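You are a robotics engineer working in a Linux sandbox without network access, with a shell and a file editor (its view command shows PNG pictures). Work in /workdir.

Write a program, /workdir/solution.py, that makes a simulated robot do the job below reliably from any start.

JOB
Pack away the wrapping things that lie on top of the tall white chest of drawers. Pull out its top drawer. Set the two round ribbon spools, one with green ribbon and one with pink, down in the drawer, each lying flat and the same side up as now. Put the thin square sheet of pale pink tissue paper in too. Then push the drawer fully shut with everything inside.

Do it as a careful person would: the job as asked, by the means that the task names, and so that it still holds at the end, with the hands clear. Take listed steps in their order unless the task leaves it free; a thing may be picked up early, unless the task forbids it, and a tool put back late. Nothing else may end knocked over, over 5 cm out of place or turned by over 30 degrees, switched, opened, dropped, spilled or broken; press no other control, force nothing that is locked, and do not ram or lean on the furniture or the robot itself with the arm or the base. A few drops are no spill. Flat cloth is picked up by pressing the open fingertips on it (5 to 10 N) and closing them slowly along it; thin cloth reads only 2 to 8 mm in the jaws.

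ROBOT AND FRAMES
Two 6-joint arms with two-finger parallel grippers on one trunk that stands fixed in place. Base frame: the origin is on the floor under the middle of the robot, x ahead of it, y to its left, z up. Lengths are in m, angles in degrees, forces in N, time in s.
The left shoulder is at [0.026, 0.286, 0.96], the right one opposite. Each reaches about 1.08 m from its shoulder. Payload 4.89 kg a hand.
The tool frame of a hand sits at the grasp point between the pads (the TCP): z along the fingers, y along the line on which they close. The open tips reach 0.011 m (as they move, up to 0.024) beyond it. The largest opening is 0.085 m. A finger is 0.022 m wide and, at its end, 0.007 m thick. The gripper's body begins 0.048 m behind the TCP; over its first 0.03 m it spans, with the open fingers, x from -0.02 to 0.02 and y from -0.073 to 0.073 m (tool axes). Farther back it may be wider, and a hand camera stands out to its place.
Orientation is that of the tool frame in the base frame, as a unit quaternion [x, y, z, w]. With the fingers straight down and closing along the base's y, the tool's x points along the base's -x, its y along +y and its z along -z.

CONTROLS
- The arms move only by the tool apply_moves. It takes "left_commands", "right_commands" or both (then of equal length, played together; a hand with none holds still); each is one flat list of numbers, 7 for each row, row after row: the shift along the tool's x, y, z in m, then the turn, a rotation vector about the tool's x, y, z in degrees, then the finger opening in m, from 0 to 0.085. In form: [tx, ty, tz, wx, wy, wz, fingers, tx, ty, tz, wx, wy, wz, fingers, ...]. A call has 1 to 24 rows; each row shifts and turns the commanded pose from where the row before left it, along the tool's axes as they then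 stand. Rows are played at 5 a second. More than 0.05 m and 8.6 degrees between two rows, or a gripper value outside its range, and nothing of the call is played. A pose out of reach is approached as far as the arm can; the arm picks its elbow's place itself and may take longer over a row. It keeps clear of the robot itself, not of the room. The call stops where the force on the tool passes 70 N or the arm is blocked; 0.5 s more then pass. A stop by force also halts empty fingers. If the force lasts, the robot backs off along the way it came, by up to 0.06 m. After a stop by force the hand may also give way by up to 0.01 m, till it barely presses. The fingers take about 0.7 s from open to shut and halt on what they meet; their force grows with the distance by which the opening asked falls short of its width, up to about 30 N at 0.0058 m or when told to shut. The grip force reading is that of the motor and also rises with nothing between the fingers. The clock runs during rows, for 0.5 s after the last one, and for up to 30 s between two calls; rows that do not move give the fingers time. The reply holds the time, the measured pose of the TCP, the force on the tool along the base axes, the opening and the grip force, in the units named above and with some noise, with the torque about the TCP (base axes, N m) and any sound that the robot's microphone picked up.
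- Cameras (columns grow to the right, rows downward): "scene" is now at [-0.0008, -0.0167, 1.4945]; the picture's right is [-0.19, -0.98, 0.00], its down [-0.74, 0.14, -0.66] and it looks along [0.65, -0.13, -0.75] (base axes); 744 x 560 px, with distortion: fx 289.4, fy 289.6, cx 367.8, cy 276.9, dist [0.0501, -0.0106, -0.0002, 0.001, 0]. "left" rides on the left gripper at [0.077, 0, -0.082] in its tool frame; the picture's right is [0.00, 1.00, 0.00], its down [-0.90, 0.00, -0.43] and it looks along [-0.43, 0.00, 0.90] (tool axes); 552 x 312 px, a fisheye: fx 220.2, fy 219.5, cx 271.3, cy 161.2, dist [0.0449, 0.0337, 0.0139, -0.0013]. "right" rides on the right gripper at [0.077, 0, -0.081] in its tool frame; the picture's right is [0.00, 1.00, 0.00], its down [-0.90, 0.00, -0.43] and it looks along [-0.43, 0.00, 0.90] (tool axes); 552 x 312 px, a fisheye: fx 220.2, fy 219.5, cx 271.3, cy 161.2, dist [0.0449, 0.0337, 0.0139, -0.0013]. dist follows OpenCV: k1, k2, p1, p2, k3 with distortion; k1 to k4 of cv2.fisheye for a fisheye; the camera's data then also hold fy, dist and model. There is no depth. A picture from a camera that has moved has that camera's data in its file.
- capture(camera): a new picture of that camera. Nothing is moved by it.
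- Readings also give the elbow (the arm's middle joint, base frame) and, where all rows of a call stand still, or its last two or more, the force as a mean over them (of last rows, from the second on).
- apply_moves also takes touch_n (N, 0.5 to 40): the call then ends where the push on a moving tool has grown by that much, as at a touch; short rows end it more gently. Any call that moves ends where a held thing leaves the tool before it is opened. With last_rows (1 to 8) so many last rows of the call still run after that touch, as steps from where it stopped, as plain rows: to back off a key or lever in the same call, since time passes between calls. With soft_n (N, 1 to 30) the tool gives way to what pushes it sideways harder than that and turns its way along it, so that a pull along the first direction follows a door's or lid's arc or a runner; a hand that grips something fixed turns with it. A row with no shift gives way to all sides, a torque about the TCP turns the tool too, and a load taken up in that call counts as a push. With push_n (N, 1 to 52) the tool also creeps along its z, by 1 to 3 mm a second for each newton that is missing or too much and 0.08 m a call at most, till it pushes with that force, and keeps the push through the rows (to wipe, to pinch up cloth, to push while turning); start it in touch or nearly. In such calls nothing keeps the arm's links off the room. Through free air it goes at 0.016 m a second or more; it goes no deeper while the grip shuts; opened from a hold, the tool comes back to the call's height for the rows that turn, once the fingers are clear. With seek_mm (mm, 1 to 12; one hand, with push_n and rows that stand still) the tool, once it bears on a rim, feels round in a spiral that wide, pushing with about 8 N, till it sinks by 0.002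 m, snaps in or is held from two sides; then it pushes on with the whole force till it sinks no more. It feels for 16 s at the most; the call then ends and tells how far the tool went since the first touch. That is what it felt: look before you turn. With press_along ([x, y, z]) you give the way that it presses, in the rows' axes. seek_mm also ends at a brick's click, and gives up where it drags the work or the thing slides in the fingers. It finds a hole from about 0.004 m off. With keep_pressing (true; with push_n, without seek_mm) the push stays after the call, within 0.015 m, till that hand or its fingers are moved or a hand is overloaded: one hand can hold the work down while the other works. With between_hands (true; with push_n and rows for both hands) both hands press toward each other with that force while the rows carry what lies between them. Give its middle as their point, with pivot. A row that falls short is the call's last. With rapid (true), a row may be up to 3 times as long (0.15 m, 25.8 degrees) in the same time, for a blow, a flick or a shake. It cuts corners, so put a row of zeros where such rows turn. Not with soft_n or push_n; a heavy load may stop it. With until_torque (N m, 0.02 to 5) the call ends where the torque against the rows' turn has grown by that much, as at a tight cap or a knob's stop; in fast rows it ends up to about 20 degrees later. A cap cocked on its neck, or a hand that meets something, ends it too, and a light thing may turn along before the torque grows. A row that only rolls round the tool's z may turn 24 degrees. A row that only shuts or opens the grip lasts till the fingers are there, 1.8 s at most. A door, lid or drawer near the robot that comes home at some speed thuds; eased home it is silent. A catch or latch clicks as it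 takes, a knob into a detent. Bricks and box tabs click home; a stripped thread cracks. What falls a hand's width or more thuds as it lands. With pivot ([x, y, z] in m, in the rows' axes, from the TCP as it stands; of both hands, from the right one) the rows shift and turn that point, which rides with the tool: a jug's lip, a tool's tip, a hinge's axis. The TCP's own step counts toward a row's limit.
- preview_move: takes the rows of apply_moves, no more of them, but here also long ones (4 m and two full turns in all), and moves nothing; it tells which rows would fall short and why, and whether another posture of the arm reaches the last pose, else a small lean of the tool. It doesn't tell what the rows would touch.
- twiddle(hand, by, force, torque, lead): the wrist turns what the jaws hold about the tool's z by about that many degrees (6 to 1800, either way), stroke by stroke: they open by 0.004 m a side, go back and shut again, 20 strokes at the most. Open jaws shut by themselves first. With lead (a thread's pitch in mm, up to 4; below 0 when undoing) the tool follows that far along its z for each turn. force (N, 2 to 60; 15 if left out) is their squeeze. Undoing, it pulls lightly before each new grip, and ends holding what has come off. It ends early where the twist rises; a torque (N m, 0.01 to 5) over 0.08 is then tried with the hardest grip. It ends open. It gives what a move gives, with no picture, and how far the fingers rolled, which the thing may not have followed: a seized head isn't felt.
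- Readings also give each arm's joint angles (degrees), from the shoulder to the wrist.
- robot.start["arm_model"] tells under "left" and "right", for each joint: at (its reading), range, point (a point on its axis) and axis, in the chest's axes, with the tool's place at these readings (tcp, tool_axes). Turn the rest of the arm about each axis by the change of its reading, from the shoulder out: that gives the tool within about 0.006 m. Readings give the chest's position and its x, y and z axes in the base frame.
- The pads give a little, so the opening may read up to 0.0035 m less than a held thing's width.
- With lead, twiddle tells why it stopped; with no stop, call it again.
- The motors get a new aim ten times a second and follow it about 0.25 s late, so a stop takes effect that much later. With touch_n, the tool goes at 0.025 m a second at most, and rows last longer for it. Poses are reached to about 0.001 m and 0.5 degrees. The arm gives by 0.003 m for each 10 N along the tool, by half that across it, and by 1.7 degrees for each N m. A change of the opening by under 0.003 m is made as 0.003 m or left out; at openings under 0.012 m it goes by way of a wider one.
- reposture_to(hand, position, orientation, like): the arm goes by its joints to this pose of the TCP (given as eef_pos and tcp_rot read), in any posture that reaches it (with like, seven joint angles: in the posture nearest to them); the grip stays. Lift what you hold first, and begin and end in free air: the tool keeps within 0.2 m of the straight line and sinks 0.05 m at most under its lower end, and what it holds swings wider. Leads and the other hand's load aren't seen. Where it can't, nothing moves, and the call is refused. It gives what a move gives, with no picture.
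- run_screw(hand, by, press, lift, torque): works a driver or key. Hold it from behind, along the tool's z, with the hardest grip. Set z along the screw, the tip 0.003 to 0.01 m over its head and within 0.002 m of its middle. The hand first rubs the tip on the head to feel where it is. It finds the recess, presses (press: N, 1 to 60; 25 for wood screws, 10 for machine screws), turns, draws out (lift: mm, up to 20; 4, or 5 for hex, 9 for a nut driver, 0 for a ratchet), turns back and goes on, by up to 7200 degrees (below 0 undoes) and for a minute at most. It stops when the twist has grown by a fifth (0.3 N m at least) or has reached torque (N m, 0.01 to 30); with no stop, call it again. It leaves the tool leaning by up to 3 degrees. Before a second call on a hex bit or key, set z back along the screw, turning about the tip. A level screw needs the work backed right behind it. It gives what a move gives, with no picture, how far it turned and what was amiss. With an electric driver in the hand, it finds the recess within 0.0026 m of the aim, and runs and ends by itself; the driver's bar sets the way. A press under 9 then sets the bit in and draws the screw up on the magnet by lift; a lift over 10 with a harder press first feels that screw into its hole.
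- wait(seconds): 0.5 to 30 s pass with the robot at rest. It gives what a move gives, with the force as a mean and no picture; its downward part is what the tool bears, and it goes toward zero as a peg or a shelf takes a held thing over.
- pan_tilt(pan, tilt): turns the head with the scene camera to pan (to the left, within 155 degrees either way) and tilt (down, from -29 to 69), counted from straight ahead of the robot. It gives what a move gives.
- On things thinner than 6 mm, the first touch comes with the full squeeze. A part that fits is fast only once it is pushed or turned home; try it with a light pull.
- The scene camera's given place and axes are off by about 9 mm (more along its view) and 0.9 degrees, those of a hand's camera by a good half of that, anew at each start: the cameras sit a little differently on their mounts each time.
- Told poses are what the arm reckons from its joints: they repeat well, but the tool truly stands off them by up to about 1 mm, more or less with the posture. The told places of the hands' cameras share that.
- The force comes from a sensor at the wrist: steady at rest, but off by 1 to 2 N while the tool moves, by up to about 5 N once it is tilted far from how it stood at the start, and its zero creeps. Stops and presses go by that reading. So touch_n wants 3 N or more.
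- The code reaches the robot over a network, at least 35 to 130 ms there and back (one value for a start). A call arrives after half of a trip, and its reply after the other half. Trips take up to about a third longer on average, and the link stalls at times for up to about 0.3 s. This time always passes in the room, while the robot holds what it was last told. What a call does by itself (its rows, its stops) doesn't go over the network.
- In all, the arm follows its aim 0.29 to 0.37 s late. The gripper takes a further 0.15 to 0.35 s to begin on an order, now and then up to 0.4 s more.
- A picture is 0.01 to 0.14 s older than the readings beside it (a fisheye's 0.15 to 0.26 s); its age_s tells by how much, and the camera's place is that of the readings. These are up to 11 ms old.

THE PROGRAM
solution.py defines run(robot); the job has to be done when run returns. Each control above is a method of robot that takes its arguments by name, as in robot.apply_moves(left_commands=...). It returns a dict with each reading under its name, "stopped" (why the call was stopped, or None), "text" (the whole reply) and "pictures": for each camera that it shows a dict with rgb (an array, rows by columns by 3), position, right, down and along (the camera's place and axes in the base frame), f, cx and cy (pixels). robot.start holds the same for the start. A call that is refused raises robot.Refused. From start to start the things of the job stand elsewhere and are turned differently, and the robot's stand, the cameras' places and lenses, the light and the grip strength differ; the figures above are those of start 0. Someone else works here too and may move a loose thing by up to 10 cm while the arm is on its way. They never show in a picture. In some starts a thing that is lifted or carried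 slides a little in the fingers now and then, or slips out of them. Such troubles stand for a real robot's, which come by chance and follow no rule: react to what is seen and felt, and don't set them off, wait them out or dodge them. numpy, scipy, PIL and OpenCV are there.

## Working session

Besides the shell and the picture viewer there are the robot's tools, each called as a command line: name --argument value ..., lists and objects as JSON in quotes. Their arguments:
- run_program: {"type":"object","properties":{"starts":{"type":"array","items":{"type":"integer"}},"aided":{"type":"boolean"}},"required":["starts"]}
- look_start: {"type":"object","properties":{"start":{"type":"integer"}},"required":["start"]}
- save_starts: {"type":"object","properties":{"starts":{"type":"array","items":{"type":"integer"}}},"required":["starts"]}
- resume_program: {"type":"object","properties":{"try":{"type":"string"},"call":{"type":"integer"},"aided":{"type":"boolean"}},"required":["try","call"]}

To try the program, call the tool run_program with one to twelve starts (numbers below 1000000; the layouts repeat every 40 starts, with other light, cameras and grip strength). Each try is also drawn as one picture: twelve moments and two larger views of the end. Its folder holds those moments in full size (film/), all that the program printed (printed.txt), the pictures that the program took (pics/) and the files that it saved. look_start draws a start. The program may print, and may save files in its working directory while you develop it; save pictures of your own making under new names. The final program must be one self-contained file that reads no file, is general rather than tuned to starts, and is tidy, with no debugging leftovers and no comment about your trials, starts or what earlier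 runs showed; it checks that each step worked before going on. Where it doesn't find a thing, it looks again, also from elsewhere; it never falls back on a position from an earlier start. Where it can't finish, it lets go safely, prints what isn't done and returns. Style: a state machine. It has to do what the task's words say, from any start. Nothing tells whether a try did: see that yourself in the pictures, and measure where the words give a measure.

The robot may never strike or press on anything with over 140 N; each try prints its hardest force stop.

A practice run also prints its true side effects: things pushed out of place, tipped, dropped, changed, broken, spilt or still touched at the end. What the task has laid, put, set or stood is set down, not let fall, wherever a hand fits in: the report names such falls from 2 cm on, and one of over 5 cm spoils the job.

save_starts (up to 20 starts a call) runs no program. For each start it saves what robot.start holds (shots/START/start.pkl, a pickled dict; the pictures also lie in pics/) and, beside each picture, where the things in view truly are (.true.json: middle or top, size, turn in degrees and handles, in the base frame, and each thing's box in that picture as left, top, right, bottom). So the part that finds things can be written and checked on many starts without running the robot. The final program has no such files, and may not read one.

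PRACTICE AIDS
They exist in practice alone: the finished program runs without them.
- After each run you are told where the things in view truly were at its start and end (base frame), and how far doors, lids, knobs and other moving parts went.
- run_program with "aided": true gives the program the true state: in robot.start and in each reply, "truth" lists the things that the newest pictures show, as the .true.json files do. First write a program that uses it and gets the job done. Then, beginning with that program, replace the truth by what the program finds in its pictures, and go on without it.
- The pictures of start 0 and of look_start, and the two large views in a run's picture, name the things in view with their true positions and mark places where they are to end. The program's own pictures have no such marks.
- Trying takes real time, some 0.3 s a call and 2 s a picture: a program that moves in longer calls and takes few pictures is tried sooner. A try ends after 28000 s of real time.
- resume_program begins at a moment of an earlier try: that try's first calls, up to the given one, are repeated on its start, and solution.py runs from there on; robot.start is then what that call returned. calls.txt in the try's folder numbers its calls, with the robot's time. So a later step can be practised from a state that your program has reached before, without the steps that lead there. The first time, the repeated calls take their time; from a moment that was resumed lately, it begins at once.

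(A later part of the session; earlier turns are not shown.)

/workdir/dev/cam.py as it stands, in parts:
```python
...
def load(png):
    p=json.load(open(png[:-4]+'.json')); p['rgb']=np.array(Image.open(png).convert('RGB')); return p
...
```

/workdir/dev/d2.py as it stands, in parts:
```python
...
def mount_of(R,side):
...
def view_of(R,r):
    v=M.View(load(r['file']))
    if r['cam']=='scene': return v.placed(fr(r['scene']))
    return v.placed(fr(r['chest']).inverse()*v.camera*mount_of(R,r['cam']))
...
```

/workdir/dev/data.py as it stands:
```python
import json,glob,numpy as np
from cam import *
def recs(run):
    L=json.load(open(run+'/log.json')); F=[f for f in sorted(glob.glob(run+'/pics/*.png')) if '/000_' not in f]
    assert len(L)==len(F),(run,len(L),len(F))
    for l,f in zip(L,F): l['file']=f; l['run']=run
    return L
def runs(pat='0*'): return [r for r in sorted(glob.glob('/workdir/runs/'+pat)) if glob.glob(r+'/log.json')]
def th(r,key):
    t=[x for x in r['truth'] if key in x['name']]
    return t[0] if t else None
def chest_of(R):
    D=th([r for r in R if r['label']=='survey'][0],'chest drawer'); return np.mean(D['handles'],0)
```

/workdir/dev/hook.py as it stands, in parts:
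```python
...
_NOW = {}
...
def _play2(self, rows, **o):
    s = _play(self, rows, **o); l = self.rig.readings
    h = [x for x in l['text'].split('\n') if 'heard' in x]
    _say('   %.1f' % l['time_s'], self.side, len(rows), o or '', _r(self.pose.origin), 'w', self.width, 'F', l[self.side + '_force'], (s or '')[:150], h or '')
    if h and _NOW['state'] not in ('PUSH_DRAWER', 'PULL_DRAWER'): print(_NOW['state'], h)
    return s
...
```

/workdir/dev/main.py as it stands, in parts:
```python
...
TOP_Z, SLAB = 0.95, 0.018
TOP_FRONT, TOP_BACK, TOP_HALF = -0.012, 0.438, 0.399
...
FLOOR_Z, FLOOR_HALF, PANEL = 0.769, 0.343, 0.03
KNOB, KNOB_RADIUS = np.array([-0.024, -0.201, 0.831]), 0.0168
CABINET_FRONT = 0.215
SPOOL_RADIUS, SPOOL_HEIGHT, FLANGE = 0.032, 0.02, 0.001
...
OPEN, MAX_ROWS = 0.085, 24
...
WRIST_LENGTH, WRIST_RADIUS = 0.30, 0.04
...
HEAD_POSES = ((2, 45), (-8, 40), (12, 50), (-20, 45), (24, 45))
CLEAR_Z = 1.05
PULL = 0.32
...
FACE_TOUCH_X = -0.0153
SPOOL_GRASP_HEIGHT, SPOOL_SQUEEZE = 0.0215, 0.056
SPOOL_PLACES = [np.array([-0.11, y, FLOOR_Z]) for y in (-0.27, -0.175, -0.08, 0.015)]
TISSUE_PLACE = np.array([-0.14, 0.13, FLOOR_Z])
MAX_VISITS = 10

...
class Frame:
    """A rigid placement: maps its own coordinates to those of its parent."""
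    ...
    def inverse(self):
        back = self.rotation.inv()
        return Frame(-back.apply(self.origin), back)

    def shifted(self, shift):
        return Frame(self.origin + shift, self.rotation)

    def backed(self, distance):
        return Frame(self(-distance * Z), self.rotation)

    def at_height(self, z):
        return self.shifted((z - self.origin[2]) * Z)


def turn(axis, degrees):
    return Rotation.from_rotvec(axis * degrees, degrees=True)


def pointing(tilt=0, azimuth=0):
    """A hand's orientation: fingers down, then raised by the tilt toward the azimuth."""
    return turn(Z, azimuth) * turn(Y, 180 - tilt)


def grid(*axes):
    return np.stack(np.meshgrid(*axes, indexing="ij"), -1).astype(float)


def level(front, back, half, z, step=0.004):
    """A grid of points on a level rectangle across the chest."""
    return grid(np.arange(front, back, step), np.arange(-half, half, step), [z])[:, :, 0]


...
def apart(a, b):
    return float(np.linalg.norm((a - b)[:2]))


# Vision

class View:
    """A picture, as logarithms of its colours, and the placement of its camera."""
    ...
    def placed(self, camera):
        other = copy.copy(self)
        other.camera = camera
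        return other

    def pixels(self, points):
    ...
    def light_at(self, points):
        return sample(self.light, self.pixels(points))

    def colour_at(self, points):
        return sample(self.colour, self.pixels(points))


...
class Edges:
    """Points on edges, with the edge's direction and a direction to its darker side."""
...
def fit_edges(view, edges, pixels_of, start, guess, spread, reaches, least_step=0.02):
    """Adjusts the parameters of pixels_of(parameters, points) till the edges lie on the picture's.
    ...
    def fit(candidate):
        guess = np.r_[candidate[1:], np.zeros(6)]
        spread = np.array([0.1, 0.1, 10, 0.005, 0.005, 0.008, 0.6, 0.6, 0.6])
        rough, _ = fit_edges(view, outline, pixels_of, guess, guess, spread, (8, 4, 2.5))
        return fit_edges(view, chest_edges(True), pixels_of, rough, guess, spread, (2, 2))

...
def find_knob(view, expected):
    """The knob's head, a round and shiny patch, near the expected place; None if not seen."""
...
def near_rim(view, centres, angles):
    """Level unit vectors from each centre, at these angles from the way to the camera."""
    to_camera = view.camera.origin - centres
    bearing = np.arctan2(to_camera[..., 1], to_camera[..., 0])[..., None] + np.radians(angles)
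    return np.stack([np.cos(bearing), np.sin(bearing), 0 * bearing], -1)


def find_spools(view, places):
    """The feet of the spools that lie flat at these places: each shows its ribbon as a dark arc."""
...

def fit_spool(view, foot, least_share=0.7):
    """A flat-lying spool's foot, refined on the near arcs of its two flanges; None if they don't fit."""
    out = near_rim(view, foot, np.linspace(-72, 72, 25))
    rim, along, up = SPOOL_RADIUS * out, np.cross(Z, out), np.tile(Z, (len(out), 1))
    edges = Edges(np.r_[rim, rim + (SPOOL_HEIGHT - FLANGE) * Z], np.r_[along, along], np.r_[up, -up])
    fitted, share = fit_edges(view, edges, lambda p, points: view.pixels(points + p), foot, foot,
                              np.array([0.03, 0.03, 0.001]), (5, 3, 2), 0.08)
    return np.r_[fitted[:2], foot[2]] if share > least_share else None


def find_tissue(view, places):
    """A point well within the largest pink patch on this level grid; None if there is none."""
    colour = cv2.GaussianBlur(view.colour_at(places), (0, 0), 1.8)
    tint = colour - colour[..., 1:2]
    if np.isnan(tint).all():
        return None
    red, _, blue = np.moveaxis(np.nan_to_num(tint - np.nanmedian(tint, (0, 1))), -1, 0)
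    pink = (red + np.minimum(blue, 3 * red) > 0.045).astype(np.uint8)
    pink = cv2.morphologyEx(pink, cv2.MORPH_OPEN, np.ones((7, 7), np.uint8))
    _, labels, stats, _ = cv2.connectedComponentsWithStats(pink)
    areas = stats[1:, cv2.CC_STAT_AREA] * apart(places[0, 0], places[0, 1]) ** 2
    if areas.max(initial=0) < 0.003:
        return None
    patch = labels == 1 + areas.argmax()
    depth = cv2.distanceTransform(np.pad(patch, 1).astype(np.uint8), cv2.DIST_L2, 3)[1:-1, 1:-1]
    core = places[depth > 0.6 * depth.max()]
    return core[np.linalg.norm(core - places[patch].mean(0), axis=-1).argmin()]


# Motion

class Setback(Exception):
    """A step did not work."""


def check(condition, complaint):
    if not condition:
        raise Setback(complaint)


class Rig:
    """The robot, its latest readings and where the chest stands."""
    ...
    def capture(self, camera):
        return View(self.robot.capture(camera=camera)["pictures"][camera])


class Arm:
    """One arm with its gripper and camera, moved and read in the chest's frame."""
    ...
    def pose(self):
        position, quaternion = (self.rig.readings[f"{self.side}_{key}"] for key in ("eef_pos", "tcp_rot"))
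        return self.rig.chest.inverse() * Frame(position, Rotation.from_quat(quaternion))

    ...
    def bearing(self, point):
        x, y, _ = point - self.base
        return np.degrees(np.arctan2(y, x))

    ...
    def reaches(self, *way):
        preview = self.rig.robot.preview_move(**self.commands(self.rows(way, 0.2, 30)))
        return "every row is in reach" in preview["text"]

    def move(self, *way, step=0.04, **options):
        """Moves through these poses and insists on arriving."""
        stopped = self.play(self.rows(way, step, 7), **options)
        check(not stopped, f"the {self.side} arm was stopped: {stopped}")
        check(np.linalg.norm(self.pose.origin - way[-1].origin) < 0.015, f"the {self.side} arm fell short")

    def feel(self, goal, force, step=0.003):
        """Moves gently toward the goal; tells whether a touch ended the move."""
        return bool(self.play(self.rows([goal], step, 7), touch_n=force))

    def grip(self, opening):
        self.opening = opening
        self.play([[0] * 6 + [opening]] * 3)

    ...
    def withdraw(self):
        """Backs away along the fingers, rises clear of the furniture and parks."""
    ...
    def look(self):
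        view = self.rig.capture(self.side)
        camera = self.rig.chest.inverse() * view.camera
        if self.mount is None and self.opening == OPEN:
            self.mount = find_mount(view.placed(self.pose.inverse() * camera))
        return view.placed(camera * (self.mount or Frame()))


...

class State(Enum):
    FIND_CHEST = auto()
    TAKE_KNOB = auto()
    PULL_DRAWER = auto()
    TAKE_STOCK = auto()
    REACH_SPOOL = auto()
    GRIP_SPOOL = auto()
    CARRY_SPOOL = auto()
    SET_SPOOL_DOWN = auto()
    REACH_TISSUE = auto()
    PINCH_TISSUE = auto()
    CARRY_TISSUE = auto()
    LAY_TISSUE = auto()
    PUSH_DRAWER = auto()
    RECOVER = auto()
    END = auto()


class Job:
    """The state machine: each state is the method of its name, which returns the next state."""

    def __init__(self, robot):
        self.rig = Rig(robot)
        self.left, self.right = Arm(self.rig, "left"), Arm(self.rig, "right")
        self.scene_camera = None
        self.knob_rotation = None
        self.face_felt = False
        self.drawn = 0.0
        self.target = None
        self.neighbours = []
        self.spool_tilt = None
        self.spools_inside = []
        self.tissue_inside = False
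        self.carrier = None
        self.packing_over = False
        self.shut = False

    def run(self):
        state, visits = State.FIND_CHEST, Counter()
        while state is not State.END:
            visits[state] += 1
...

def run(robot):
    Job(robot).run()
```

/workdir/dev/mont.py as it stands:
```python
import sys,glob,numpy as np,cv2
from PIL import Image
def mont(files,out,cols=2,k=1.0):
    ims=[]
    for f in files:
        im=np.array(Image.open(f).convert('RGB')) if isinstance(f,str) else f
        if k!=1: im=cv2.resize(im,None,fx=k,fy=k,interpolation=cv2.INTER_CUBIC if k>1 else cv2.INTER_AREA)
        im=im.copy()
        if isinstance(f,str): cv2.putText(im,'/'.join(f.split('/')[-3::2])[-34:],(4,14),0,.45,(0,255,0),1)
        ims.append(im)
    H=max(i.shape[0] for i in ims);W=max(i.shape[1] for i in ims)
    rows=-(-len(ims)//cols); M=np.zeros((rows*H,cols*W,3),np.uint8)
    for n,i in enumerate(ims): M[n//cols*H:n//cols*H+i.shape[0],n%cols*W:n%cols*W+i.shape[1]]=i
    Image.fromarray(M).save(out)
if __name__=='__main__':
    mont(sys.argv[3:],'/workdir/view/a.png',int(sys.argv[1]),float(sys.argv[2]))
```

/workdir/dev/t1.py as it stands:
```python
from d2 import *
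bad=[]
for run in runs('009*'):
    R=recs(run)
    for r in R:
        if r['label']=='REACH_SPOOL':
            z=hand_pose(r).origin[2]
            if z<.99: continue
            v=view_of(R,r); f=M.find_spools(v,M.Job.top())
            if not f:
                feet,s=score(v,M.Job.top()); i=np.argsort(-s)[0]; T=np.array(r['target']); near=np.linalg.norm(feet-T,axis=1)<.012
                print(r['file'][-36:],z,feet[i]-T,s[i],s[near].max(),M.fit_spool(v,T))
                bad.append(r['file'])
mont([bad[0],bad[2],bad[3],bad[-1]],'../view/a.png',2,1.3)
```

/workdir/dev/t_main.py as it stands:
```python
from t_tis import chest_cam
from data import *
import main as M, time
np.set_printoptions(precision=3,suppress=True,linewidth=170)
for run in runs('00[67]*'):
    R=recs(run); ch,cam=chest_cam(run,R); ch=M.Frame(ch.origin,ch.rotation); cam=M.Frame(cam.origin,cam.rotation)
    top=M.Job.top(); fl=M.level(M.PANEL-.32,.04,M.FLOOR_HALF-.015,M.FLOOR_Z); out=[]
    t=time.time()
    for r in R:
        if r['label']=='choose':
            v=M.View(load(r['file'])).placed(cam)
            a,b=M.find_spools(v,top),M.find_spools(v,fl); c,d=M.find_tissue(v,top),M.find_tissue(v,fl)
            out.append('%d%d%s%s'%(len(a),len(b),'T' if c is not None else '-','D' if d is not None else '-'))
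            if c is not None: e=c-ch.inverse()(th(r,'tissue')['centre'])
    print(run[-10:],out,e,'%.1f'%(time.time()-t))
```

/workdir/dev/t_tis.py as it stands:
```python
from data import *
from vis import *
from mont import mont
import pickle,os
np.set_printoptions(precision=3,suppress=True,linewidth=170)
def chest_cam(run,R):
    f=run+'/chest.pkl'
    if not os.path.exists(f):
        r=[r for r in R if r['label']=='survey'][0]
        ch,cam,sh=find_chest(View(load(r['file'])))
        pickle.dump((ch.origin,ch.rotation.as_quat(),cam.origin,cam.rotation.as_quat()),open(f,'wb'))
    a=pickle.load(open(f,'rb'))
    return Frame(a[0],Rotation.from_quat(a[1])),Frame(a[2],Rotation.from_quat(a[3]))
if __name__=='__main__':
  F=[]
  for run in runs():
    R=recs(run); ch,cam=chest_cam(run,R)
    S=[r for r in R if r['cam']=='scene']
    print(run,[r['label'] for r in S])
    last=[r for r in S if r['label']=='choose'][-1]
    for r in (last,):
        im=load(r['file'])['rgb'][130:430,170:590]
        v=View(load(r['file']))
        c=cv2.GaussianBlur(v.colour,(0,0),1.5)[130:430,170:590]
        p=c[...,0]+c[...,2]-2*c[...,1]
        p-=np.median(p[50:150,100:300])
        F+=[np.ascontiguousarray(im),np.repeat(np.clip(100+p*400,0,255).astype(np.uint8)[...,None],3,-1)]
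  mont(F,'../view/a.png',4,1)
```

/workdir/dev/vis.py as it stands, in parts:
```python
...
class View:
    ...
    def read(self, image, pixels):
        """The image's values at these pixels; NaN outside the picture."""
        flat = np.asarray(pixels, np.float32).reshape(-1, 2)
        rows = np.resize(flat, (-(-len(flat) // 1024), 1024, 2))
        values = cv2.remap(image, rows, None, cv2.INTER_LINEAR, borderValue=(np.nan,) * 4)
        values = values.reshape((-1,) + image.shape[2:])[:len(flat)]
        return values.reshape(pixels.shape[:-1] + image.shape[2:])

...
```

View /workdir/view/a.png

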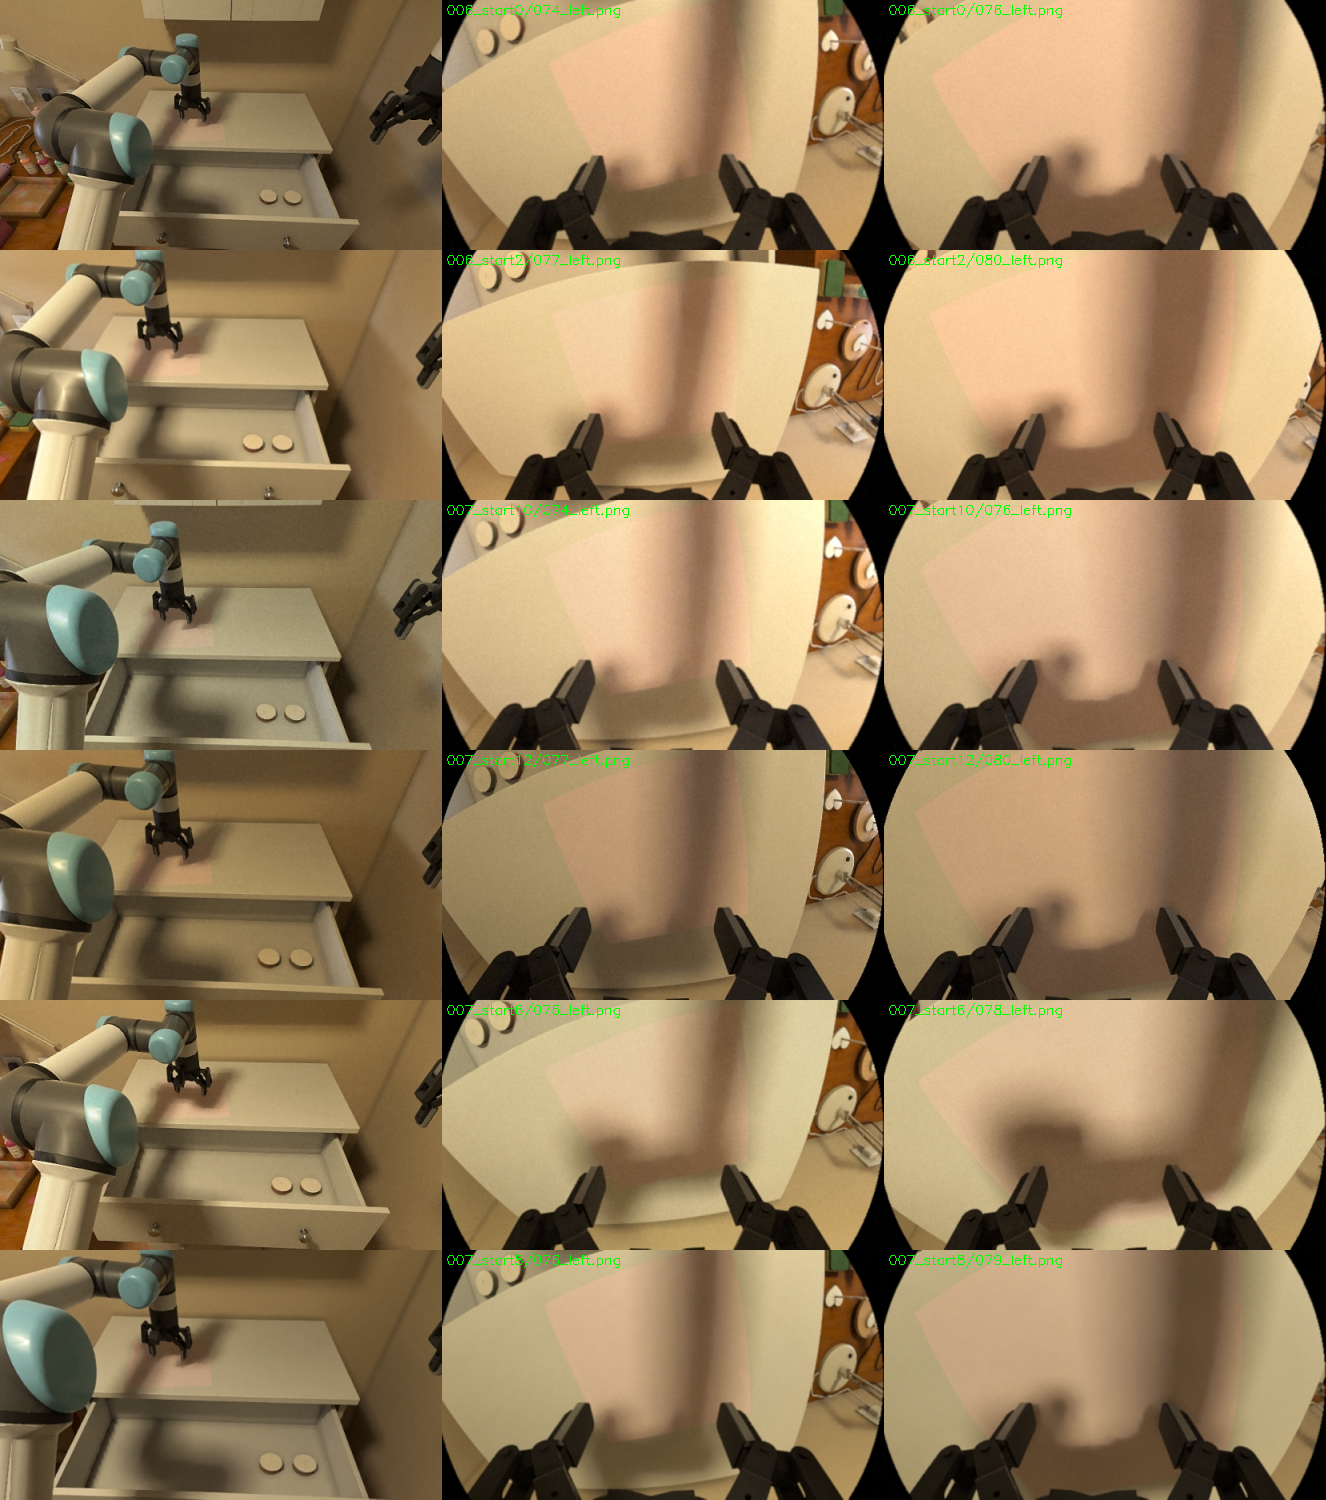

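```bash
cd /workdir/dev; python3 - <<'E'
s=open('main.py').read()
def rep(a,b):
    global s
    assert s.count(a)==1,(s.count(a),a)
    s=s.replace(a,b)
def between(a,b,new):
    global s
    i=s.index(a); j=s.index(b,i); s=s[:i]+new+s[j:]
between("def fit_spool(","# Motion",'''def fit_spool(view, foot, least_share=0.7):
    """A flat-lying spool's foot, refined on the near arcs of its two flanges; None if they don't fit."""
    out = near_rim(view, foot, np.linspace(-72, 72, 25))
    rim, along, up = SPOOL_RADIUS * out, np.cross(Z, out), np.tile(Z, (len(out), 1))
    edges = Edges(np.r_[rim, rim + (SPOOL_HEIGHT - FLANGE) * Z], np.r_[along, along], np.r_[up, -up])
    near = np.arange(-0.012, 0.0121, 0.001)
    feet = foot + grid(near, near, [0]).reshape(-1, 1, 3)
    bright, dark = (view.light_at(feet + edges.points + s * 0.003 * edges.darker) for s in (-1, 1))
    start = feet[np.clip(np.nan_to_num(bright - dark), -0.5, 0.5).mean(1).argmax(), 0]
    fitted, share = fit_edges(view, edges, lambda p, points: view.pixels(points + p), start, start,
                              np.array([0.03, 0.03, 0.001]), (5, 3, 2), 0.08)
    return np.r_[fitted[:2], foot[2]] if share > least_share else None


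def pink_places(view, places):
    """Which points of this level grid are pinker than the white ground."""
    colour = cv2.GaussianBlur(view.colour_at(places), (0, 0), 1.8)
    tint = colour - colour[..., 1:2]
    if not np.isnan(tint).all():
        tint -= np.nanmedian(tint, (0, 1))
    red, _, blue = np.moveaxis(np.nan_to_num(tint), -1, 0)
    return red + np.minimum(blue, 3 * red) > 0.045


def largest_patch(mask):
    """The largest broad, connected part of a mask on a level grid; None if all are small."""
    broad = cv2.morphologyEx(np.pad(mask, 1).astype(np.uint8), cv2.MORPH_OPEN, np.ones((7, 7), np.uint8))
    _, labels, stats, _ = cv2.connectedComponentsWithStats(broad[1:-1, 1:-1])
    areas = stats[1:, cv2.CC_STAT_AREA] * GRID_STEP ** 2
    return labels == 1 + areas.argmax() if areas.max(initial=0) > 0.003 else None


def find_tissue(view, places):
    """A point well within the tissue paper, near its middle; None if it isn't at these places."""
    patch = largest_patch(pink_places(view, places))
    if patch is None:
        return None
    depth = cv2.distanceTransform(np.pad(patch, 1).astype(np.uint8), cv2.DIST_L2, 3)[1:-1, 1:-1]
    core = places[depth > 0.6 * depth.max()]
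    return core[np.linalg.norm(core - places[patch].mean(0), axis=-1).argmin()]


def tissue_moved(before, after, places):
    """Whether the pink patch has changed where the dark gripper doesn't hide it."""
    in_sight = after.light_at(places) > before.light_at(places) - 0.7
    changed = pink_places(before, places) != pink_places(after, places)
    return largest_patch(changed & in_sight) is not None


''')
rep('''def level(front, back, half, z, step=0.004):
    """A grid of points on a level rectangle across the chest."""
    return grid(np.arange(front, back, step), np.arange(-half, half, step), [z])[:, :, 0]''','''def level(front, back, half, z):
    """A grid of points on a level rectangle across the chest."""
    return grid(np.arange(front, back, GRID_STEP), np.arange(-half, half, GRID_STEP), [z])[:, :, 0]''')
rep("MAX_VISITS = 10","GRID_STEP = 0.004\nMAX_VISITS = 12")
between("class State(Enum):","def run(robot):",'''class State(Enum):
    FIND_CHEST = auto()
    OPEN_DRAWER = auto()
    SEEK_SPOOLS = auto()
    REACH_SPOOL = auto()
    GRIP_SPOOL = auto()
    CARRY_SPOOL = auto()
    SET_SPOOL_DOWN = auto()
    SEEK_TISSUE = auto()
    REACH_TISSUE = auto()
    PINCH_TISSUE = auto()
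    CARRY_TISSUE = auto()
    LAY_TISSUE = auto()
    SHUT_DRAWER = auto()
    RECOVER = auto()
    END = auto()


# These begin with empty, parked hands; after a setback the last of them is taken up again.
STAGES = {State.FIND_CHEST, State.OPEN_DRAWER, State.SEEK_SPOOLS, State.SEEK_TISSUE, State.SHUT_DRAWER}


class Job:
    """The state machine: each state is the method of its name, which returns the next state."""

    def __init__(self, robot):
        self.rig = Rig(robot)
        self.left, self.right = Arm(self.rig, "left"), Arm(self.rig, "right")
        self.stage = State.FIND_CHEST
        self.scene_camera = None
        self.knob_rotation = None
        self.face_felt = False
        self.drawn, self.drawn_is_sure = 0.0, True
        self.target, self.neighbours, self.spool_tilt = None, [], None
        self.carrier = None
        self.spools_inside, self.tissue_inside, self.shut = [], False, False

    def run(self):
        state, visits = self.stage, Counter()
        while state is not State.END:
            visits[state] += 1
            if visits[state] > MAX_VISITS:
                self.step(State.RECOVER)
                break
            state = self.step(state)
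        self.report()

    def step(self, state):
        if state in STAGES:
            self.stage = state
        try:
            return getattr(self, state.name.lower())()
        except (Setback, self.rig.robot.Refused) as trouble:
            print(f"{state.name}: {trouble}")
            return State.RECOVER

    def recover(self):
        """Sets down what is still held, opens the hands and parks them."""
        carrier, self.carrier = self.carrier, None
        if carrier and (self.holds_spool() if carrier is self.right else self.holds_tissue()):
            carrier.feel(carrier.pose.at_height(FLOOR_Z + 0.01), 3.5, step=0.005)
        for arm in (self.right, self.left):
            if arm.opening < OPEN:
                arm.grip(OPEN)
            arm.withdraw()
        return self.stage

    def report(self):
        missing = 2 - len(self.spools_inside)
        undone = [what for what, done in (
            (f"{missing} of the spools not seen lying flat in the drawer", missing <= 0),
            ("the tissue paper not seen in the drawer", self.tissue_inside),
            ("the drawer not pushed shut", self.shut)) if not done]
        print("Not done: " + "; ".join(undone) if undone else "Done.")

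    # Looking

    def scene(self):
        return self.rig.capture("scene").placed(self.scene_camera)

    @staticmethod
    def top():
        return level(TOP_FRONT + 0.006, TOP_BACK - 0.006, TOP_HALF - 0.006, TOP_Z)

    def floor(self):
        return level(PANEL - self.drawn, 0.04, FLOOR_HALF - 0.015, FLOOR_Z)

    def views(self):
        """The head's view first; then, for as long as more are asked for, those of the hands."""
        yield self.scene()
        for arm, position, rotation in (
                (self.right, (-0.17, -0.02, CLEAR_Z), pointing(15, -85)),
                (self.left, (-0.17, 0.02, CLEAR_Z), pointing(15, 85)),
                (self.right, (-0.02, -0.18, 1.14), pointing(25, 0)),
                (self.left, (-0.02, 0.18, 1.14), pointing(25, 0))):
            lookout = Frame(position, rotation)
            if arm.reaches(lookout):
                arm.move(lookout)
                view = arm.look()
                arm.withdraw()
                yield view

    def find_chest(self):
        self.left.withdraw()
        self.right.withdraw()
        for pan, tilt in HEAD_POSES:
            self.rig.readings = self.rig.robot.pan_tilt(pan=pan, tilt=tilt)
            found = find_chest(self.rig.capture("scene"))
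            if found:
                self.rig.chest, self.scene_camera = found
                return State.OPEN_DRAWER
        print("The chest of drawers was not found.")
        return State.END

    # The drawer

    def open_drawer(self):
        self.take_knob()
        self.slide_drawer(PULL)
        self.right.grip(OPEN)
        self.right.withdraw()
        return State.SEEK_SPOOLS

    def shut_drawer(self):
        arm = self.right
        self.take_knob()
        self.slide_drawer(min(self.drawn, 0.015))
        arm.feel(arm.pose.shifted(0.025 * X), 10, step=0.002)
        arm.grip(OPEN)
        touched = arm.feel(arm.pose.shifted(0.02 * X), 5)
        self.drawn = FACE_TOUCH_X - arm.pose.origin[0]
        self.shut = touched and self.drawn < 0.002
        arm.move(arm.pose.shifted(-0.03 * X))
        check(self.shut, "the drawer is not fully shut")
        arm.withdraw()
        return State.END

    def knob_pose(self, drawn):
        return Frame(KNOB + (0.008 - drawn) * X, self.knob_rotation).backed(0.008)

    def take_knob(self):
        arm = self.right
        if not self.face_felt:
            self.choose_knob_rotation()
            self.feel_face(self.sight_knob())
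        elif self.drawn_is_sure:
            over = self.knob_pose(self.drawn).backed(0.05)
            arm.move(over.at_height(CLEAR_Z), over)
        else:
            self.drawn = KNOB[0] - self.sight_knob()[0]
        self.drawn_is_sure = False
        arm.move(self.knob_pose(self.drawn))
        arm.grip(0.0)
        check(self.holds_knob(), "the knob is not in the fingers")

    def choose_knob_rotation(self):
        for roll in (-25, -15, -35, -5, -45):
            self.knob_rotation = turn(X, roll) * pointing(35)
            shut, out = self.knob_pose(0), self.knob_pose(PULL + 0.01)
            if self.right.reaches(shut.backed(0.1), shut, out, out.backed(0.05).at_height(CLEAR_Z)):
                return
        raise Setback("the drawer's travel is out of reach")

    def sight_knob(self):
        arm = self.right
        arm.move(self.knob_pose(self.drawn + 0.03).backed(0.07).at_height(CLEAR_Z))
        for back, out in ((0.07, 0.03), (0.10, 0.04), (0.08, 0.06)):
            arm.move(self.knob_pose(self.drawn + out).backed(back))
            knob = find_knob(arm.look(), KNOB - self.drawn * X)
            if knob is not None:
                return knob
        raise Setback("the knob is not in sight")

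    def feel_face(self, knob):
        """Sets the chest's place right: across by the knob as seen, in depth by touching the drawer."""
        self.rig.chest = self.rig.chest * Frame(knob - KNOB)
        self.right.move(self.knob_pose(0.015))
        check(self.right.feel(self.knob_pose(-0.03), 5), "the drawer's face was not felt")
        self.rig.chest = self.rig.chest * Frame((self.right.pose.origin[0] - FACE_TOUCH_X) * X)
        self.face_felt = True

    def holds_knob(self):
        return abs(self.right.width - 2 * KNOB_RADIUS) < 0.005

    def slide_drawer(self, drawn):
        try:
            self.right.move(self.right.pose.shifted((self.drawn - drawn) * X), step=0.02, soft_n=8)
        finally:
            self.drawn = self.knob_pose(0).origin[0] - self.right.pose.origin[0]
        check(self.holds_knob(), "the knob slipped from the fingers")
        self.drawn_is_sure = True

    # The spools

    def seek_spools(self):
        waiting, self.spools_inside = [], []
        for view in self.views():
            waiting = merged(waiting, find_spools(view, self.top()))
            self.spools_inside = merged(self.spools_inside, find_spools(view, self.floor()))
            if len(waiting) + len(self.spools_inside) >= 2:
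                break
        if not waiting:
            return State.SEEK_TISSUE
        self.target, *self.neighbours = sorted(waiting, key=lambda foot: apart(foot, self.right.base))
        return State.REACH_SPOOL

    def plan_grasp(self, foot):
        """The least tilted grasp in reach whose fingers keep clear of the other spool."""
        for swing in (0, 20, -20, 40, -40, 60, -60):
            for tilt in (30, 35, 40, 45):
                rotation = pointing(tilt, self.right.bearing(foot) - 5 + swing)
                grasp = Frame(foot + SPOOL_GRASP_HEIGHT * Z, rotation)
                fingers = grasp([0.048 * Y, -0.048 * Y])
                crowded = any(apart(finger, other) < SPOOL_RADIUS + 0.016
                              for finger in fingers for other in self.neighbours)
                if not crowded and self.right.reaches(grasp.backed(0.12), grasp.shifted(0.006 * X + 0.03 * Z)):
                    self.spool_tilt = tilt
                    return grasp
        raise Setback("the spool is out of reach")

    def sight_spool(self):
        """Finds the target with the hand's camera; tells how far it lies from where it was last seen."""
        seen = sorted(find_spools(self.right.look(), self.top()), key=lambda foot: apart(foot, self.target))
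        check(seen, "the spool is not in sight of the hand")
        shift = apart(seen[0], self.target)
        self.target, *self.neighbours = merged(seen, self.neighbours)[:2]
        return shift

    def reach_spool(self):
        """Closes in on the spool look by look, and begins anew where it has been moved."""
        arm = self.right
        grasp = self.plan_grasp(self.target)
        for back, leeway in ((0.12, 0.02), (0.05, 0.005)):
            arm.move(grasp.backed(back))
            if self.sight_spool() > leeway:
                arm.move(grasp.backed(0.12))
                self.sight_spool()
                return State.REACH_SPOOL
            grasp = Frame(self.target + SPOOL_GRASP_HEIGHT * Z, grasp.rotation)
        arm.feel(grasp, 5, step=0.01)
        foot = fit_spool(arm.look(), self.target, 0.55)
        if arm.pose.origin[2] > grasp.origin[2] + 0.004 or foot is None or apart(foot, self.target) > 0.006:
            arm.move(arm.pose.backed(0.12))
            self.sight_spool()
            return State.REACH_SPOOL
        return State.GRIP_SPOOL

    def holds_spool(self):
        return abs(self.right.width - 2 * SPOOL_RADIUS) < 0.004

    def grip_spool(self):
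        self.right.grip(SPOOL_SQUEEZE)
        check(self.holds_spool(), "the spool is not in the fingers")
        self.carrier = self.right
        return State.CARRY_SPOOL

    def carry_spool(self):
        arm = self.right
        free = [place for place in SPOOL_PLACES if all(apart(place, foot) > 0.08 for foot in self.spools_inside)]
        check(free, "there is no free place in the drawer")
        lifted = arm.pose.shifted(0.032 * Z)
        arm.move(lifted, step=0.02)
        check(self.holds_spool(), "the spool slipped out as it was lifted")
        over = Frame(free[0], pointing(self.spool_tilt, -85)).at_height(lifted.origin[2])
        arm.move(over, over.at_height(FLOOR_Z + SPOOL_GRASP_HEIGHT + 0.025), step=0.03)
        check(self.holds_spool(), "the spool slipped out on the way")
        return State.SET_SPOOL_DOWN

    def set_spool_down(self):
        arm = self.right
        check(arm.feel(arm.pose.at_height(FLOOR_Z + 0.01), 3.5), "the drawer's floor was not felt")
        arm.grip(OPEN)
        self.carrier = None
        arm.withdraw()
        return State.SEEK_SPOOLS

    # The tissue paper

    def seek_tissue(self):
        for view in self.views():
            self.target = find_tissue(view, self.top())
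            if self.target is not None:
                return State.REACH_TISSUE
            self.tissue_inside = find_tissue(view, self.floor()) is not None
            if self.tissue_inside:
                break
        return State.SHUT_DRAWER

    def plan_pinch(self, point):
        """The least tilted pinch in reach that keeps the wrist clear of the wall cabinet."""
        for nearer in (0.01, 0.04):
            for tilt in (0, 10, 20, 30):
                pinch = Frame(point, pointing(tilt, self.left.bearing(point) + 8))
                pinch.origin[0] = max(point[0] - nearer, TOP_FRONT + 0.025)
                wrist = pinch.backed(WRIST_LENGTH).origin
                if (wrist[0] + WRIST_RADIUS < CABINET_FRONT - 0.01
                        and self.left.reaches(pinch.backed(0.14), pinch.shifted(0.01 * X + 0.05 * Z))):
                    return pinch
        raise Setback("the tissue paper is out of reach")

    def reach_tissue(self):
        arm = self.left
        pinch = self.plan_pinch(self.target)
        before = self.scene()
        arm.move(pinch.backed(0.14), pinch.backed(0.035))
        check(arm.feel(pinch, 4), "the top was not felt under the tissue paper")
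        check(not tissue_moved(before, self.scene(), self.top()), "the tissue paper has been moved")
        return State.PINCH_TISSUE

    def holds_tissue(self):
        return self.left.width > 0.0007

    def pinch_tissue(self):
        self.left.pinch()
        self.carrier = self.left
        self.left.move(self.left.pose.backed(0.05), step=0.02)
        check(self.holds_tissue(), "the tissue paper is not in the fingers")
        return State.CARRY_TISSUE

    def carry_tissue(self):
        arm = self.left
        over = Frame(TISSUE_PLACE, pointing(0, 90)).at_height(1.12)
        edge = arm.pose.shifted((0.014 - arm.pose.origin[0]) * X).at_height(1.12)
        arm.move(edge, over, over.at_height(FLOOR_Z + 0.055), step=0.025)
        check(self.holds_tissue(), "the tissue paper slipped out on the way")
        return State.LAY_TISSUE

    def lay_tissue(self):
        arm = self.left
        arm.feel(arm.pose.at_height(FLOOR_Z + 0.01), 4, step=0.004)
        arm.grip(0.05)
        self.carrier = None
        arm.withdraw()
        return State.SEEK_TISSUE


''')
rep('''# Vision
''','''def merged(feet, more):
    """These spools' feet, and those of the others that are not among them yet."""
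    return feet + [foot for foot in more if all(apart(foot, known) > SPOOL_RADIUS for known in feet)]


# Vision
''')
open('main.py','w').write(s)
E
sed -i "s/not in ('PUSH_DRAWER', 'PULL_DRAWER')/not in ('SHUT_DRAWER', 'OPEN_DRAWER')/" hook.py
python3 t_main.py; python3 t1.py 2>&1 | tail -3
cat > t3.py <<'E'
from t_tis import chest_cam
from d2 import *
top=M.Job.top()
for run in runs('00[67]*'):
    R=recs(run); ch,cam=chest_cam(run,R); cam=M.Frame(cam.origin,cam.rotation); ch=M.Frame(ch.origin,ch.rotation)
    i=[i for i,r in enumerate(R) if r['label']=='tissue1' and r['cam']=='scene'][0]
    b=[r for r in R[:i] if r['label']=='choose'][-1]
    A=M.View(load(R[i]['file'])).placed(cam); B=M.View(load(b['file']))
    res=[M.tissue_moved(B.placed(M.Frame(d)*cam),A,top) for d in ([0,0,0],[.015,.015,0],[.05,0,0],[-.05,0,0],[0,.05,0],[0,-.05,0])]
    errs=[]
    for r in R:
        if r['label'] in('spool0','spool1','spool2'):
            v=M.View(load(r['file'])); v=v.placed(ch.inverse()*v.camera*mount_of([x for x in R if x['label']=='knob1'],'right'))
            ts=[t for t in r['truth'] if 'spool' in t['name']]; t=min(ts,key=lambda t:np.linalg.norm(np.array(t['centre'])-r['last']['right_eef_pos']))
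            f=ch.inverse()(t['centre'])
            f[2]=.95
            s=M.find_spools(v,top) if r['label']!='spool2' else [x for x in [M.fit_spool(v,f+[.004,.003,0],.55)] if x is not None]
            errs.append(round(min([M.apart(x,f) for x in s],default=.099)*1000,1))
    print(run[-9:],np.array(res,int),errs)
E
python3 t3.py
```

```text
006_start0 ['20T-', '11T-', '11T-', '02T-', '02T-', '02-D'] [ 0.006 -0.002 -0.   ] 0.8
006_start1 ['20T-', '11T-', '11T-', '02T-', '02T-', '02-D'] [-0.004  0.005  0.   ] 0.8
006_start2 ['20T-', '11T-', '11T-', '02T-', '02T-', '02-D'] [ 0.007 -0.008  0.   ] 0.8
006_start5 ['20T-', '11T-', '11T-', '02T-', '02T-', '02-D'] [ 0.003 -0.009  0.   ] 0.7
07_start10 ['20T-', '11T-', '11T-', '02T-', '02T-', '02-D'] [ 0.011 -0.002  0.   ] 0.8
07_start11 ['20T-', '11T-', '11T-', '02T-', '02T-', '02-D'] [ 0.006 -0.012  0.   ] 0.7
07_start12 ['20T-', '11T-', '11T-', '02T-', '02T-', '02-D'] [-0.003 -0.003 -0.   ] 0.8
007_start4 ['20T-', '11T-', '11T-', '02T-', '02T-', '02-D'] [ 0.013 -0.001  0.   ] 0.8
007_start6 ['20T-', '11T-', '11T-', '02T-', '02T-', '02-D'] [ 0.018 -0.009  0.   ] 0.8
007_start7 ['20T-', '11T-', '11T-', '02T-', '02T-', '02-D'] [-0.007  0.008  0.   ] 0.8
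007_start8 ['20T-', '11T-', '11T-', '02T-', '02T-', '02-D'] [0.008 0.002 0.   ] 0.8
007_start9 ['20T-', '11T-', '11T-', '02T-', '02T-', '02-D'] [ 0.002 -0.003 -0.   ] 0.8
    mont([bad[0],bad[2],bad[3],bad[-1]],'../view/a.png',2,1.3)
          ~~~^^^
IndexError: list index out of range
06_start0 [0 0 1 1 1 1] [1.8, 1.0, 0.9, 1.9, 1.0, 1.0]
06_start1 [1 1 1 1 1 1] [0.8, 42.5, 1.7, 1.2, 1.0, 2.0, 0.6, 1.8, 1.7]
06_start2 [0 0 1 1 1 1] [1.4, 1.3, 1.4, 1.6, 2.1, 1.5]
06_start5 [0 0 1 1 1 1] [1.4, 2.2, 2.4, 2.1, 2.3, 2.4]
7_start10 [0 0 1 1 1 1] [1.4, 1.9, 1.8, 1.1, 2.5, 1.6]
7_start11 [0 0 1 1 1 1] [1.0, 1.7, 1.6, 1.6, 1.5, 1.7]
7_start12 [0 0 1 1 1 1] [0.6, 1.0, 1.5, 0.5, 1.5, 1.1]
07_start4 [0 0 1 1 1 1] [0.7, 1.5, 1.3, 1.3, 1.1, 2.1, 2.5, 1.8]
07_start6 [0 0 1 1 1 1] [1.1, 1.9, 1.2, 0.9, 1.9, 1.4]
07_start7 [0 0 1 1 1 1] [1.6, 1.8, 2.3, 2.5, 2.8, 2.3]
07_start8 [0 0 1 1 1 1] [1.2, 1.7, 1.9, 1.3, 1.4, 1.3]
07_start9 [0 0 1 1 1 1] [0.3, 0.9, 1.0, 0.5, 0.7, 1.1]
```

```bash
cd /workdir/dev; cat > t4.py <<'E'
from t_tis import chest_cam
from d2 import *
top=M.Job.top(); F=[]
for run in ['/workdir/runs/006_start1','/workdir/runs/007_start8','/workdir/runs/007_start7']:
    R=recs(run); ch,cam=chest_cam(run,R); cam=M.Frame(cam.origin,cam.rotation)
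    i=[i for i,r in enumerate(R) if r['label']=='tissue1' and r['cam']=='scene'][0]
    b=[r for r in R[:i] if r['label']=='choose'][-1]
    A=M.View(load(R[i]['file'])).placed(cam); B=M.View(load(b['file'])).placed(cam)
    for v in (B,A): F.append(np.clip(np.exp(v.colour_at(top))[::-1,::-1],0,255).astype(np.uint8))
    s=A.light_at(top)>B.light_at(top)-.7
    F.append((np.stack([M.pink_places(B,top),M.pink_places(A,top),s],-1)[::-1,::-1]*[255,255,120]).astype(np.uint8))
mont(F,'../view/a.png',3,2.4)
E
python3 t4.py
```

```text
(no output)
```

View /workdir/view/a.png

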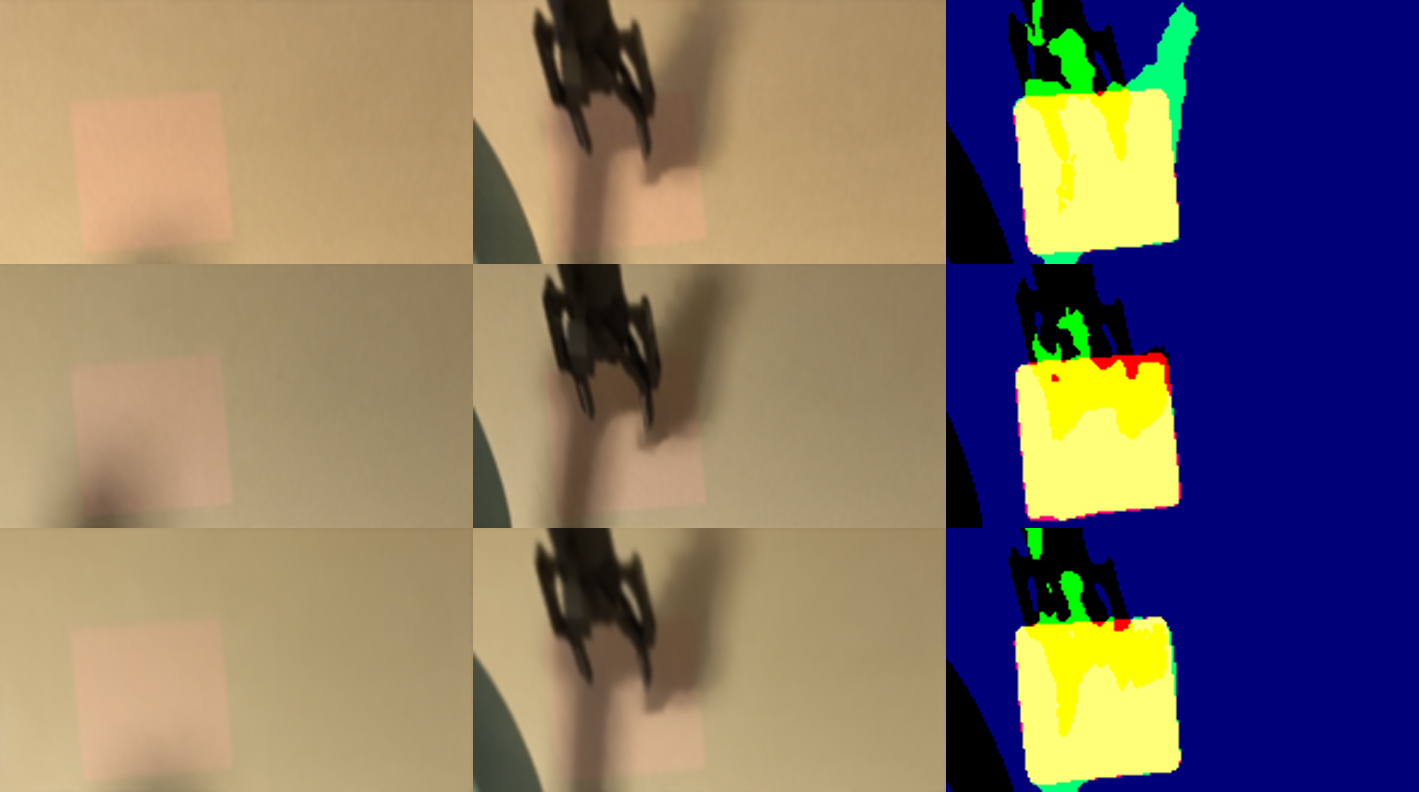

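```bash
cd /workdir/dev; cat > ed.py <<'E'
class Ed:
    def __init__(s,f='/workdir/dev/main.py'): s.f=f; s.s=open(f).read()
    def rep(s,a,b):
        assert s.s.count(a)==1,(s.s.count(a),a)
        s.s=s.s.replace(a,b)
    def between(s,a,b,new):
        i=s.s.index(a); j=s.s.index(b,i); s.s=s.s[:i]+new+s.s[j:]
    def save(s): open(s.f,'w').write(s.s)
E
python3 - <<'E'
from ed import Ed
e=Ed()
e.between("def pink_places(","def largest_patch(",'''def pinkness(view, places):
    """How much pinker than the white ground the points of this level grid are, shade allowed for."""
    colour = cv2.GaussianBlur(view.colour_at(places), (0, 0), 1.8)
    red, light, blue = np.moveaxis(colour, -1, 0)
    tones = np.stack([red - light, blue - light, light], -1)
    if not np.isnan(tones).all():
        tones -= np.nanmedian(tones, (0, 1))
    redder, bluer, lighter = np.moveaxis(np.nan_to_num(tones), -1, 0)
    return redder + np.minimum(bluer, 3 * redder) + 0.08 * np.clip(lighter, -0.6, 0)


''')
e.rep("patch = largest_patch(pink_places(view, places))","patch = largest_patch(pinkness(view, places) > PINK)")
e.between('''    """Whether the pink patch has changed''',"# Motion",'''    """Whether the pink patch has changed where the hand neither hides nor shades it."""
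    in_sight = after.light_at(places) > before.light_at(places) - 0.3
    changed = (pinkness(before, places) > PINK) != (pinkness(after, places) > PINK)
    return largest_patch(changed & in_sight) is not None


''')
e.rep("SPOOL_RADIUS, SPOOL_HEIGHT, FLANGE = 0.032, 0.02, 0.001\n","SPOOL_RADIUS, SPOOL_HEIGHT, FLANGE = 0.032, 0.02, 0.001\nPINK = 0.045\n")
e.between("    def reach_tissue(","    def holds_tissue",'''    def touch_tissue(self, pinch):
        self.left.move(pinch.backed(0.14), pinch.backed(0.035))
        check(self.left.feel(pinch, 4), "the top was not felt under the tissue paper")

    def reach_tissue(self):
        pinch = self.plan_pinch(self.target)
        before = self.scene()
        self.touch_tissue(pinch)
        if tissue_moved(before, self.scene(), self.top()):
            self.left.withdraw()
            check(not tissue_moved(before, self.scene(), self.top()), "the tissue paper has been moved")
            self.touch_tissue(pinch)
        return State.PINCH_TISSUE

''')
e.save()
E
python3 t3.py | cut -c1-26
cat > t5.py <<'E'
from d2 import *
from t_tis import chest_cam
import sys,cv2
top=M.Job.top(); fl=M.level(M.PANEL-.32,.04,M.FLOOR_HALF-.015,M.FLOOR_Z)
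def lev(v,pl):
    p=M.pinkness(v,pl)
    for t in np.arange(.3,-.02,-.005):
        if M.largest_patch(p>t) is not None: return round(t,3)
def area(v,pl):
    p=M.largest_patch(M.pinkness(v,pl)>M.PINK); return 0 if p is None else round(p.sum()*16e-6,4)
for run in runs(sys.argv[1]):
    R=recs(run)
    if 'scene' in R[0]: S=[view_of(R,r) for r in R if r['cam']=='scene' and r['label'] in('SEEK_TISSUE','SEEK_SPOOLS','TAKE_STOCK')]
    else:
        ch,cam=chest_cam(run,R); S=[M.View(load(r['file'])).placed(M.Frame(cam.origin,cam.rotation)) for r in R if r['label']=='choose']
    a,b=S[-2],S[-1]
    print(run[-12:],'top with',lev(a,top),area(a,top),'without',lev(b,top),'| drawer with',lev(b,fl),area(b,fl),'without',lev(a,fl))
E
python3 t5.py '0*'
```

```text
06_start0 [0 0 1 1 1 1] [1
06_start1 [0 0 1 1 1 1] [0
06_start2 [0 0 1 1 1 1] [1
06_start5 [0 0 1 1 1 1] [1
7_start10 [0 0 1 1 1 1] [1
7_start11 [0 0 1 1 1 1] [1
7_start12 [0 0 1 1 1 1] [0
07_start4 [0 0 1 1 1 1] [0
07_start6 [0 0 1 1 1 1] [1
07_start7 [0 0 1 1 1 1] [1
07_start8 [0 0 1 1 1 1] [1
07_start9 [0 0 1 1 1 1] [0
s/006_start0 top with 0.14 0.0667 without -0.0 | drawer with 0.125 0.0232 without -0.005
s/006_start1 top with 0.135 0.0667 without 0.005 | drawer with 0.095 0.0207 without -0.005
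s/006_start2 top with 0.125 0.0652 without 0.01 | drawer with 0.095 0.0192 without -0.005
s/006_start5 top with 0.115 0.0642 without 0.005 | drawer with 0.12 0.0168 without -0.005
/007_start10 top with 0.13 0.0656 without 0.005 | drawer with 0.115 0.0257 without -0.005
/007_start11 top with 0.125 0.0651 without -0.0 | drawer with 0.1 0.0194 without -0.01
/007_start12 top with 0.13 0.0651 without 0.005 | drawer with 0.115 0.0217 without -0.005
s/007_start4 top with 0.135 0.0676 without 0.005 | drawer with 0.125 0.0178 without -0.005
s/007_start6 top with 0.135 0.0667 without -0.0 | drawer with 0.11 0.02 without -0.005
s/007_start7 top with 0.145 0.0672 without -0.0 | drawer with 0.08 0.0109 without -0.01
s/007_start8 top with 0.14 0.0664 without 0.01 | drawer with 0.12 0.0312 without -0.01
s/007_start9 top with 0.125 0.0654 without -0.0 | drawer with 0.125 0.0294 without -0.0
/009_start49 top with -0.0 0 without 0.005 | drawer with 0.115 0.0216 without 0.115
/009_start53 top with 0.015 0 without 0.005 | drawer with 0.135 0.0219 without 0.125
/009_start54 top with 0.14 0.0672 without 0.135 | drawer with -0.01 0 without -0.01
/009_start55 top with -0.0 0 without -0.0 | drawer with 0.13 0.027 without 0.125
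/009_start56 top with -0.0 0 without -0.0 | drawer with 0.12 0.014 without 0.125
/009_start57 top with 0.01 0 without 0.005 | drawer with 0.11 0.0193 without 0.11
```

```bash
cd /workdir; cat dev/main.py dev/hook.py > solution.py; cat >> solution.py <<'E'
_run = run
def run(robot):
    _run(robot)
    j = _NOW['job']; w = []
    for i in range(3):
        j.left.grip(0.); w.append(j.left.width)
    print('empty', w)
E
python3 -c "import solution"
```

```text
(no output)
```

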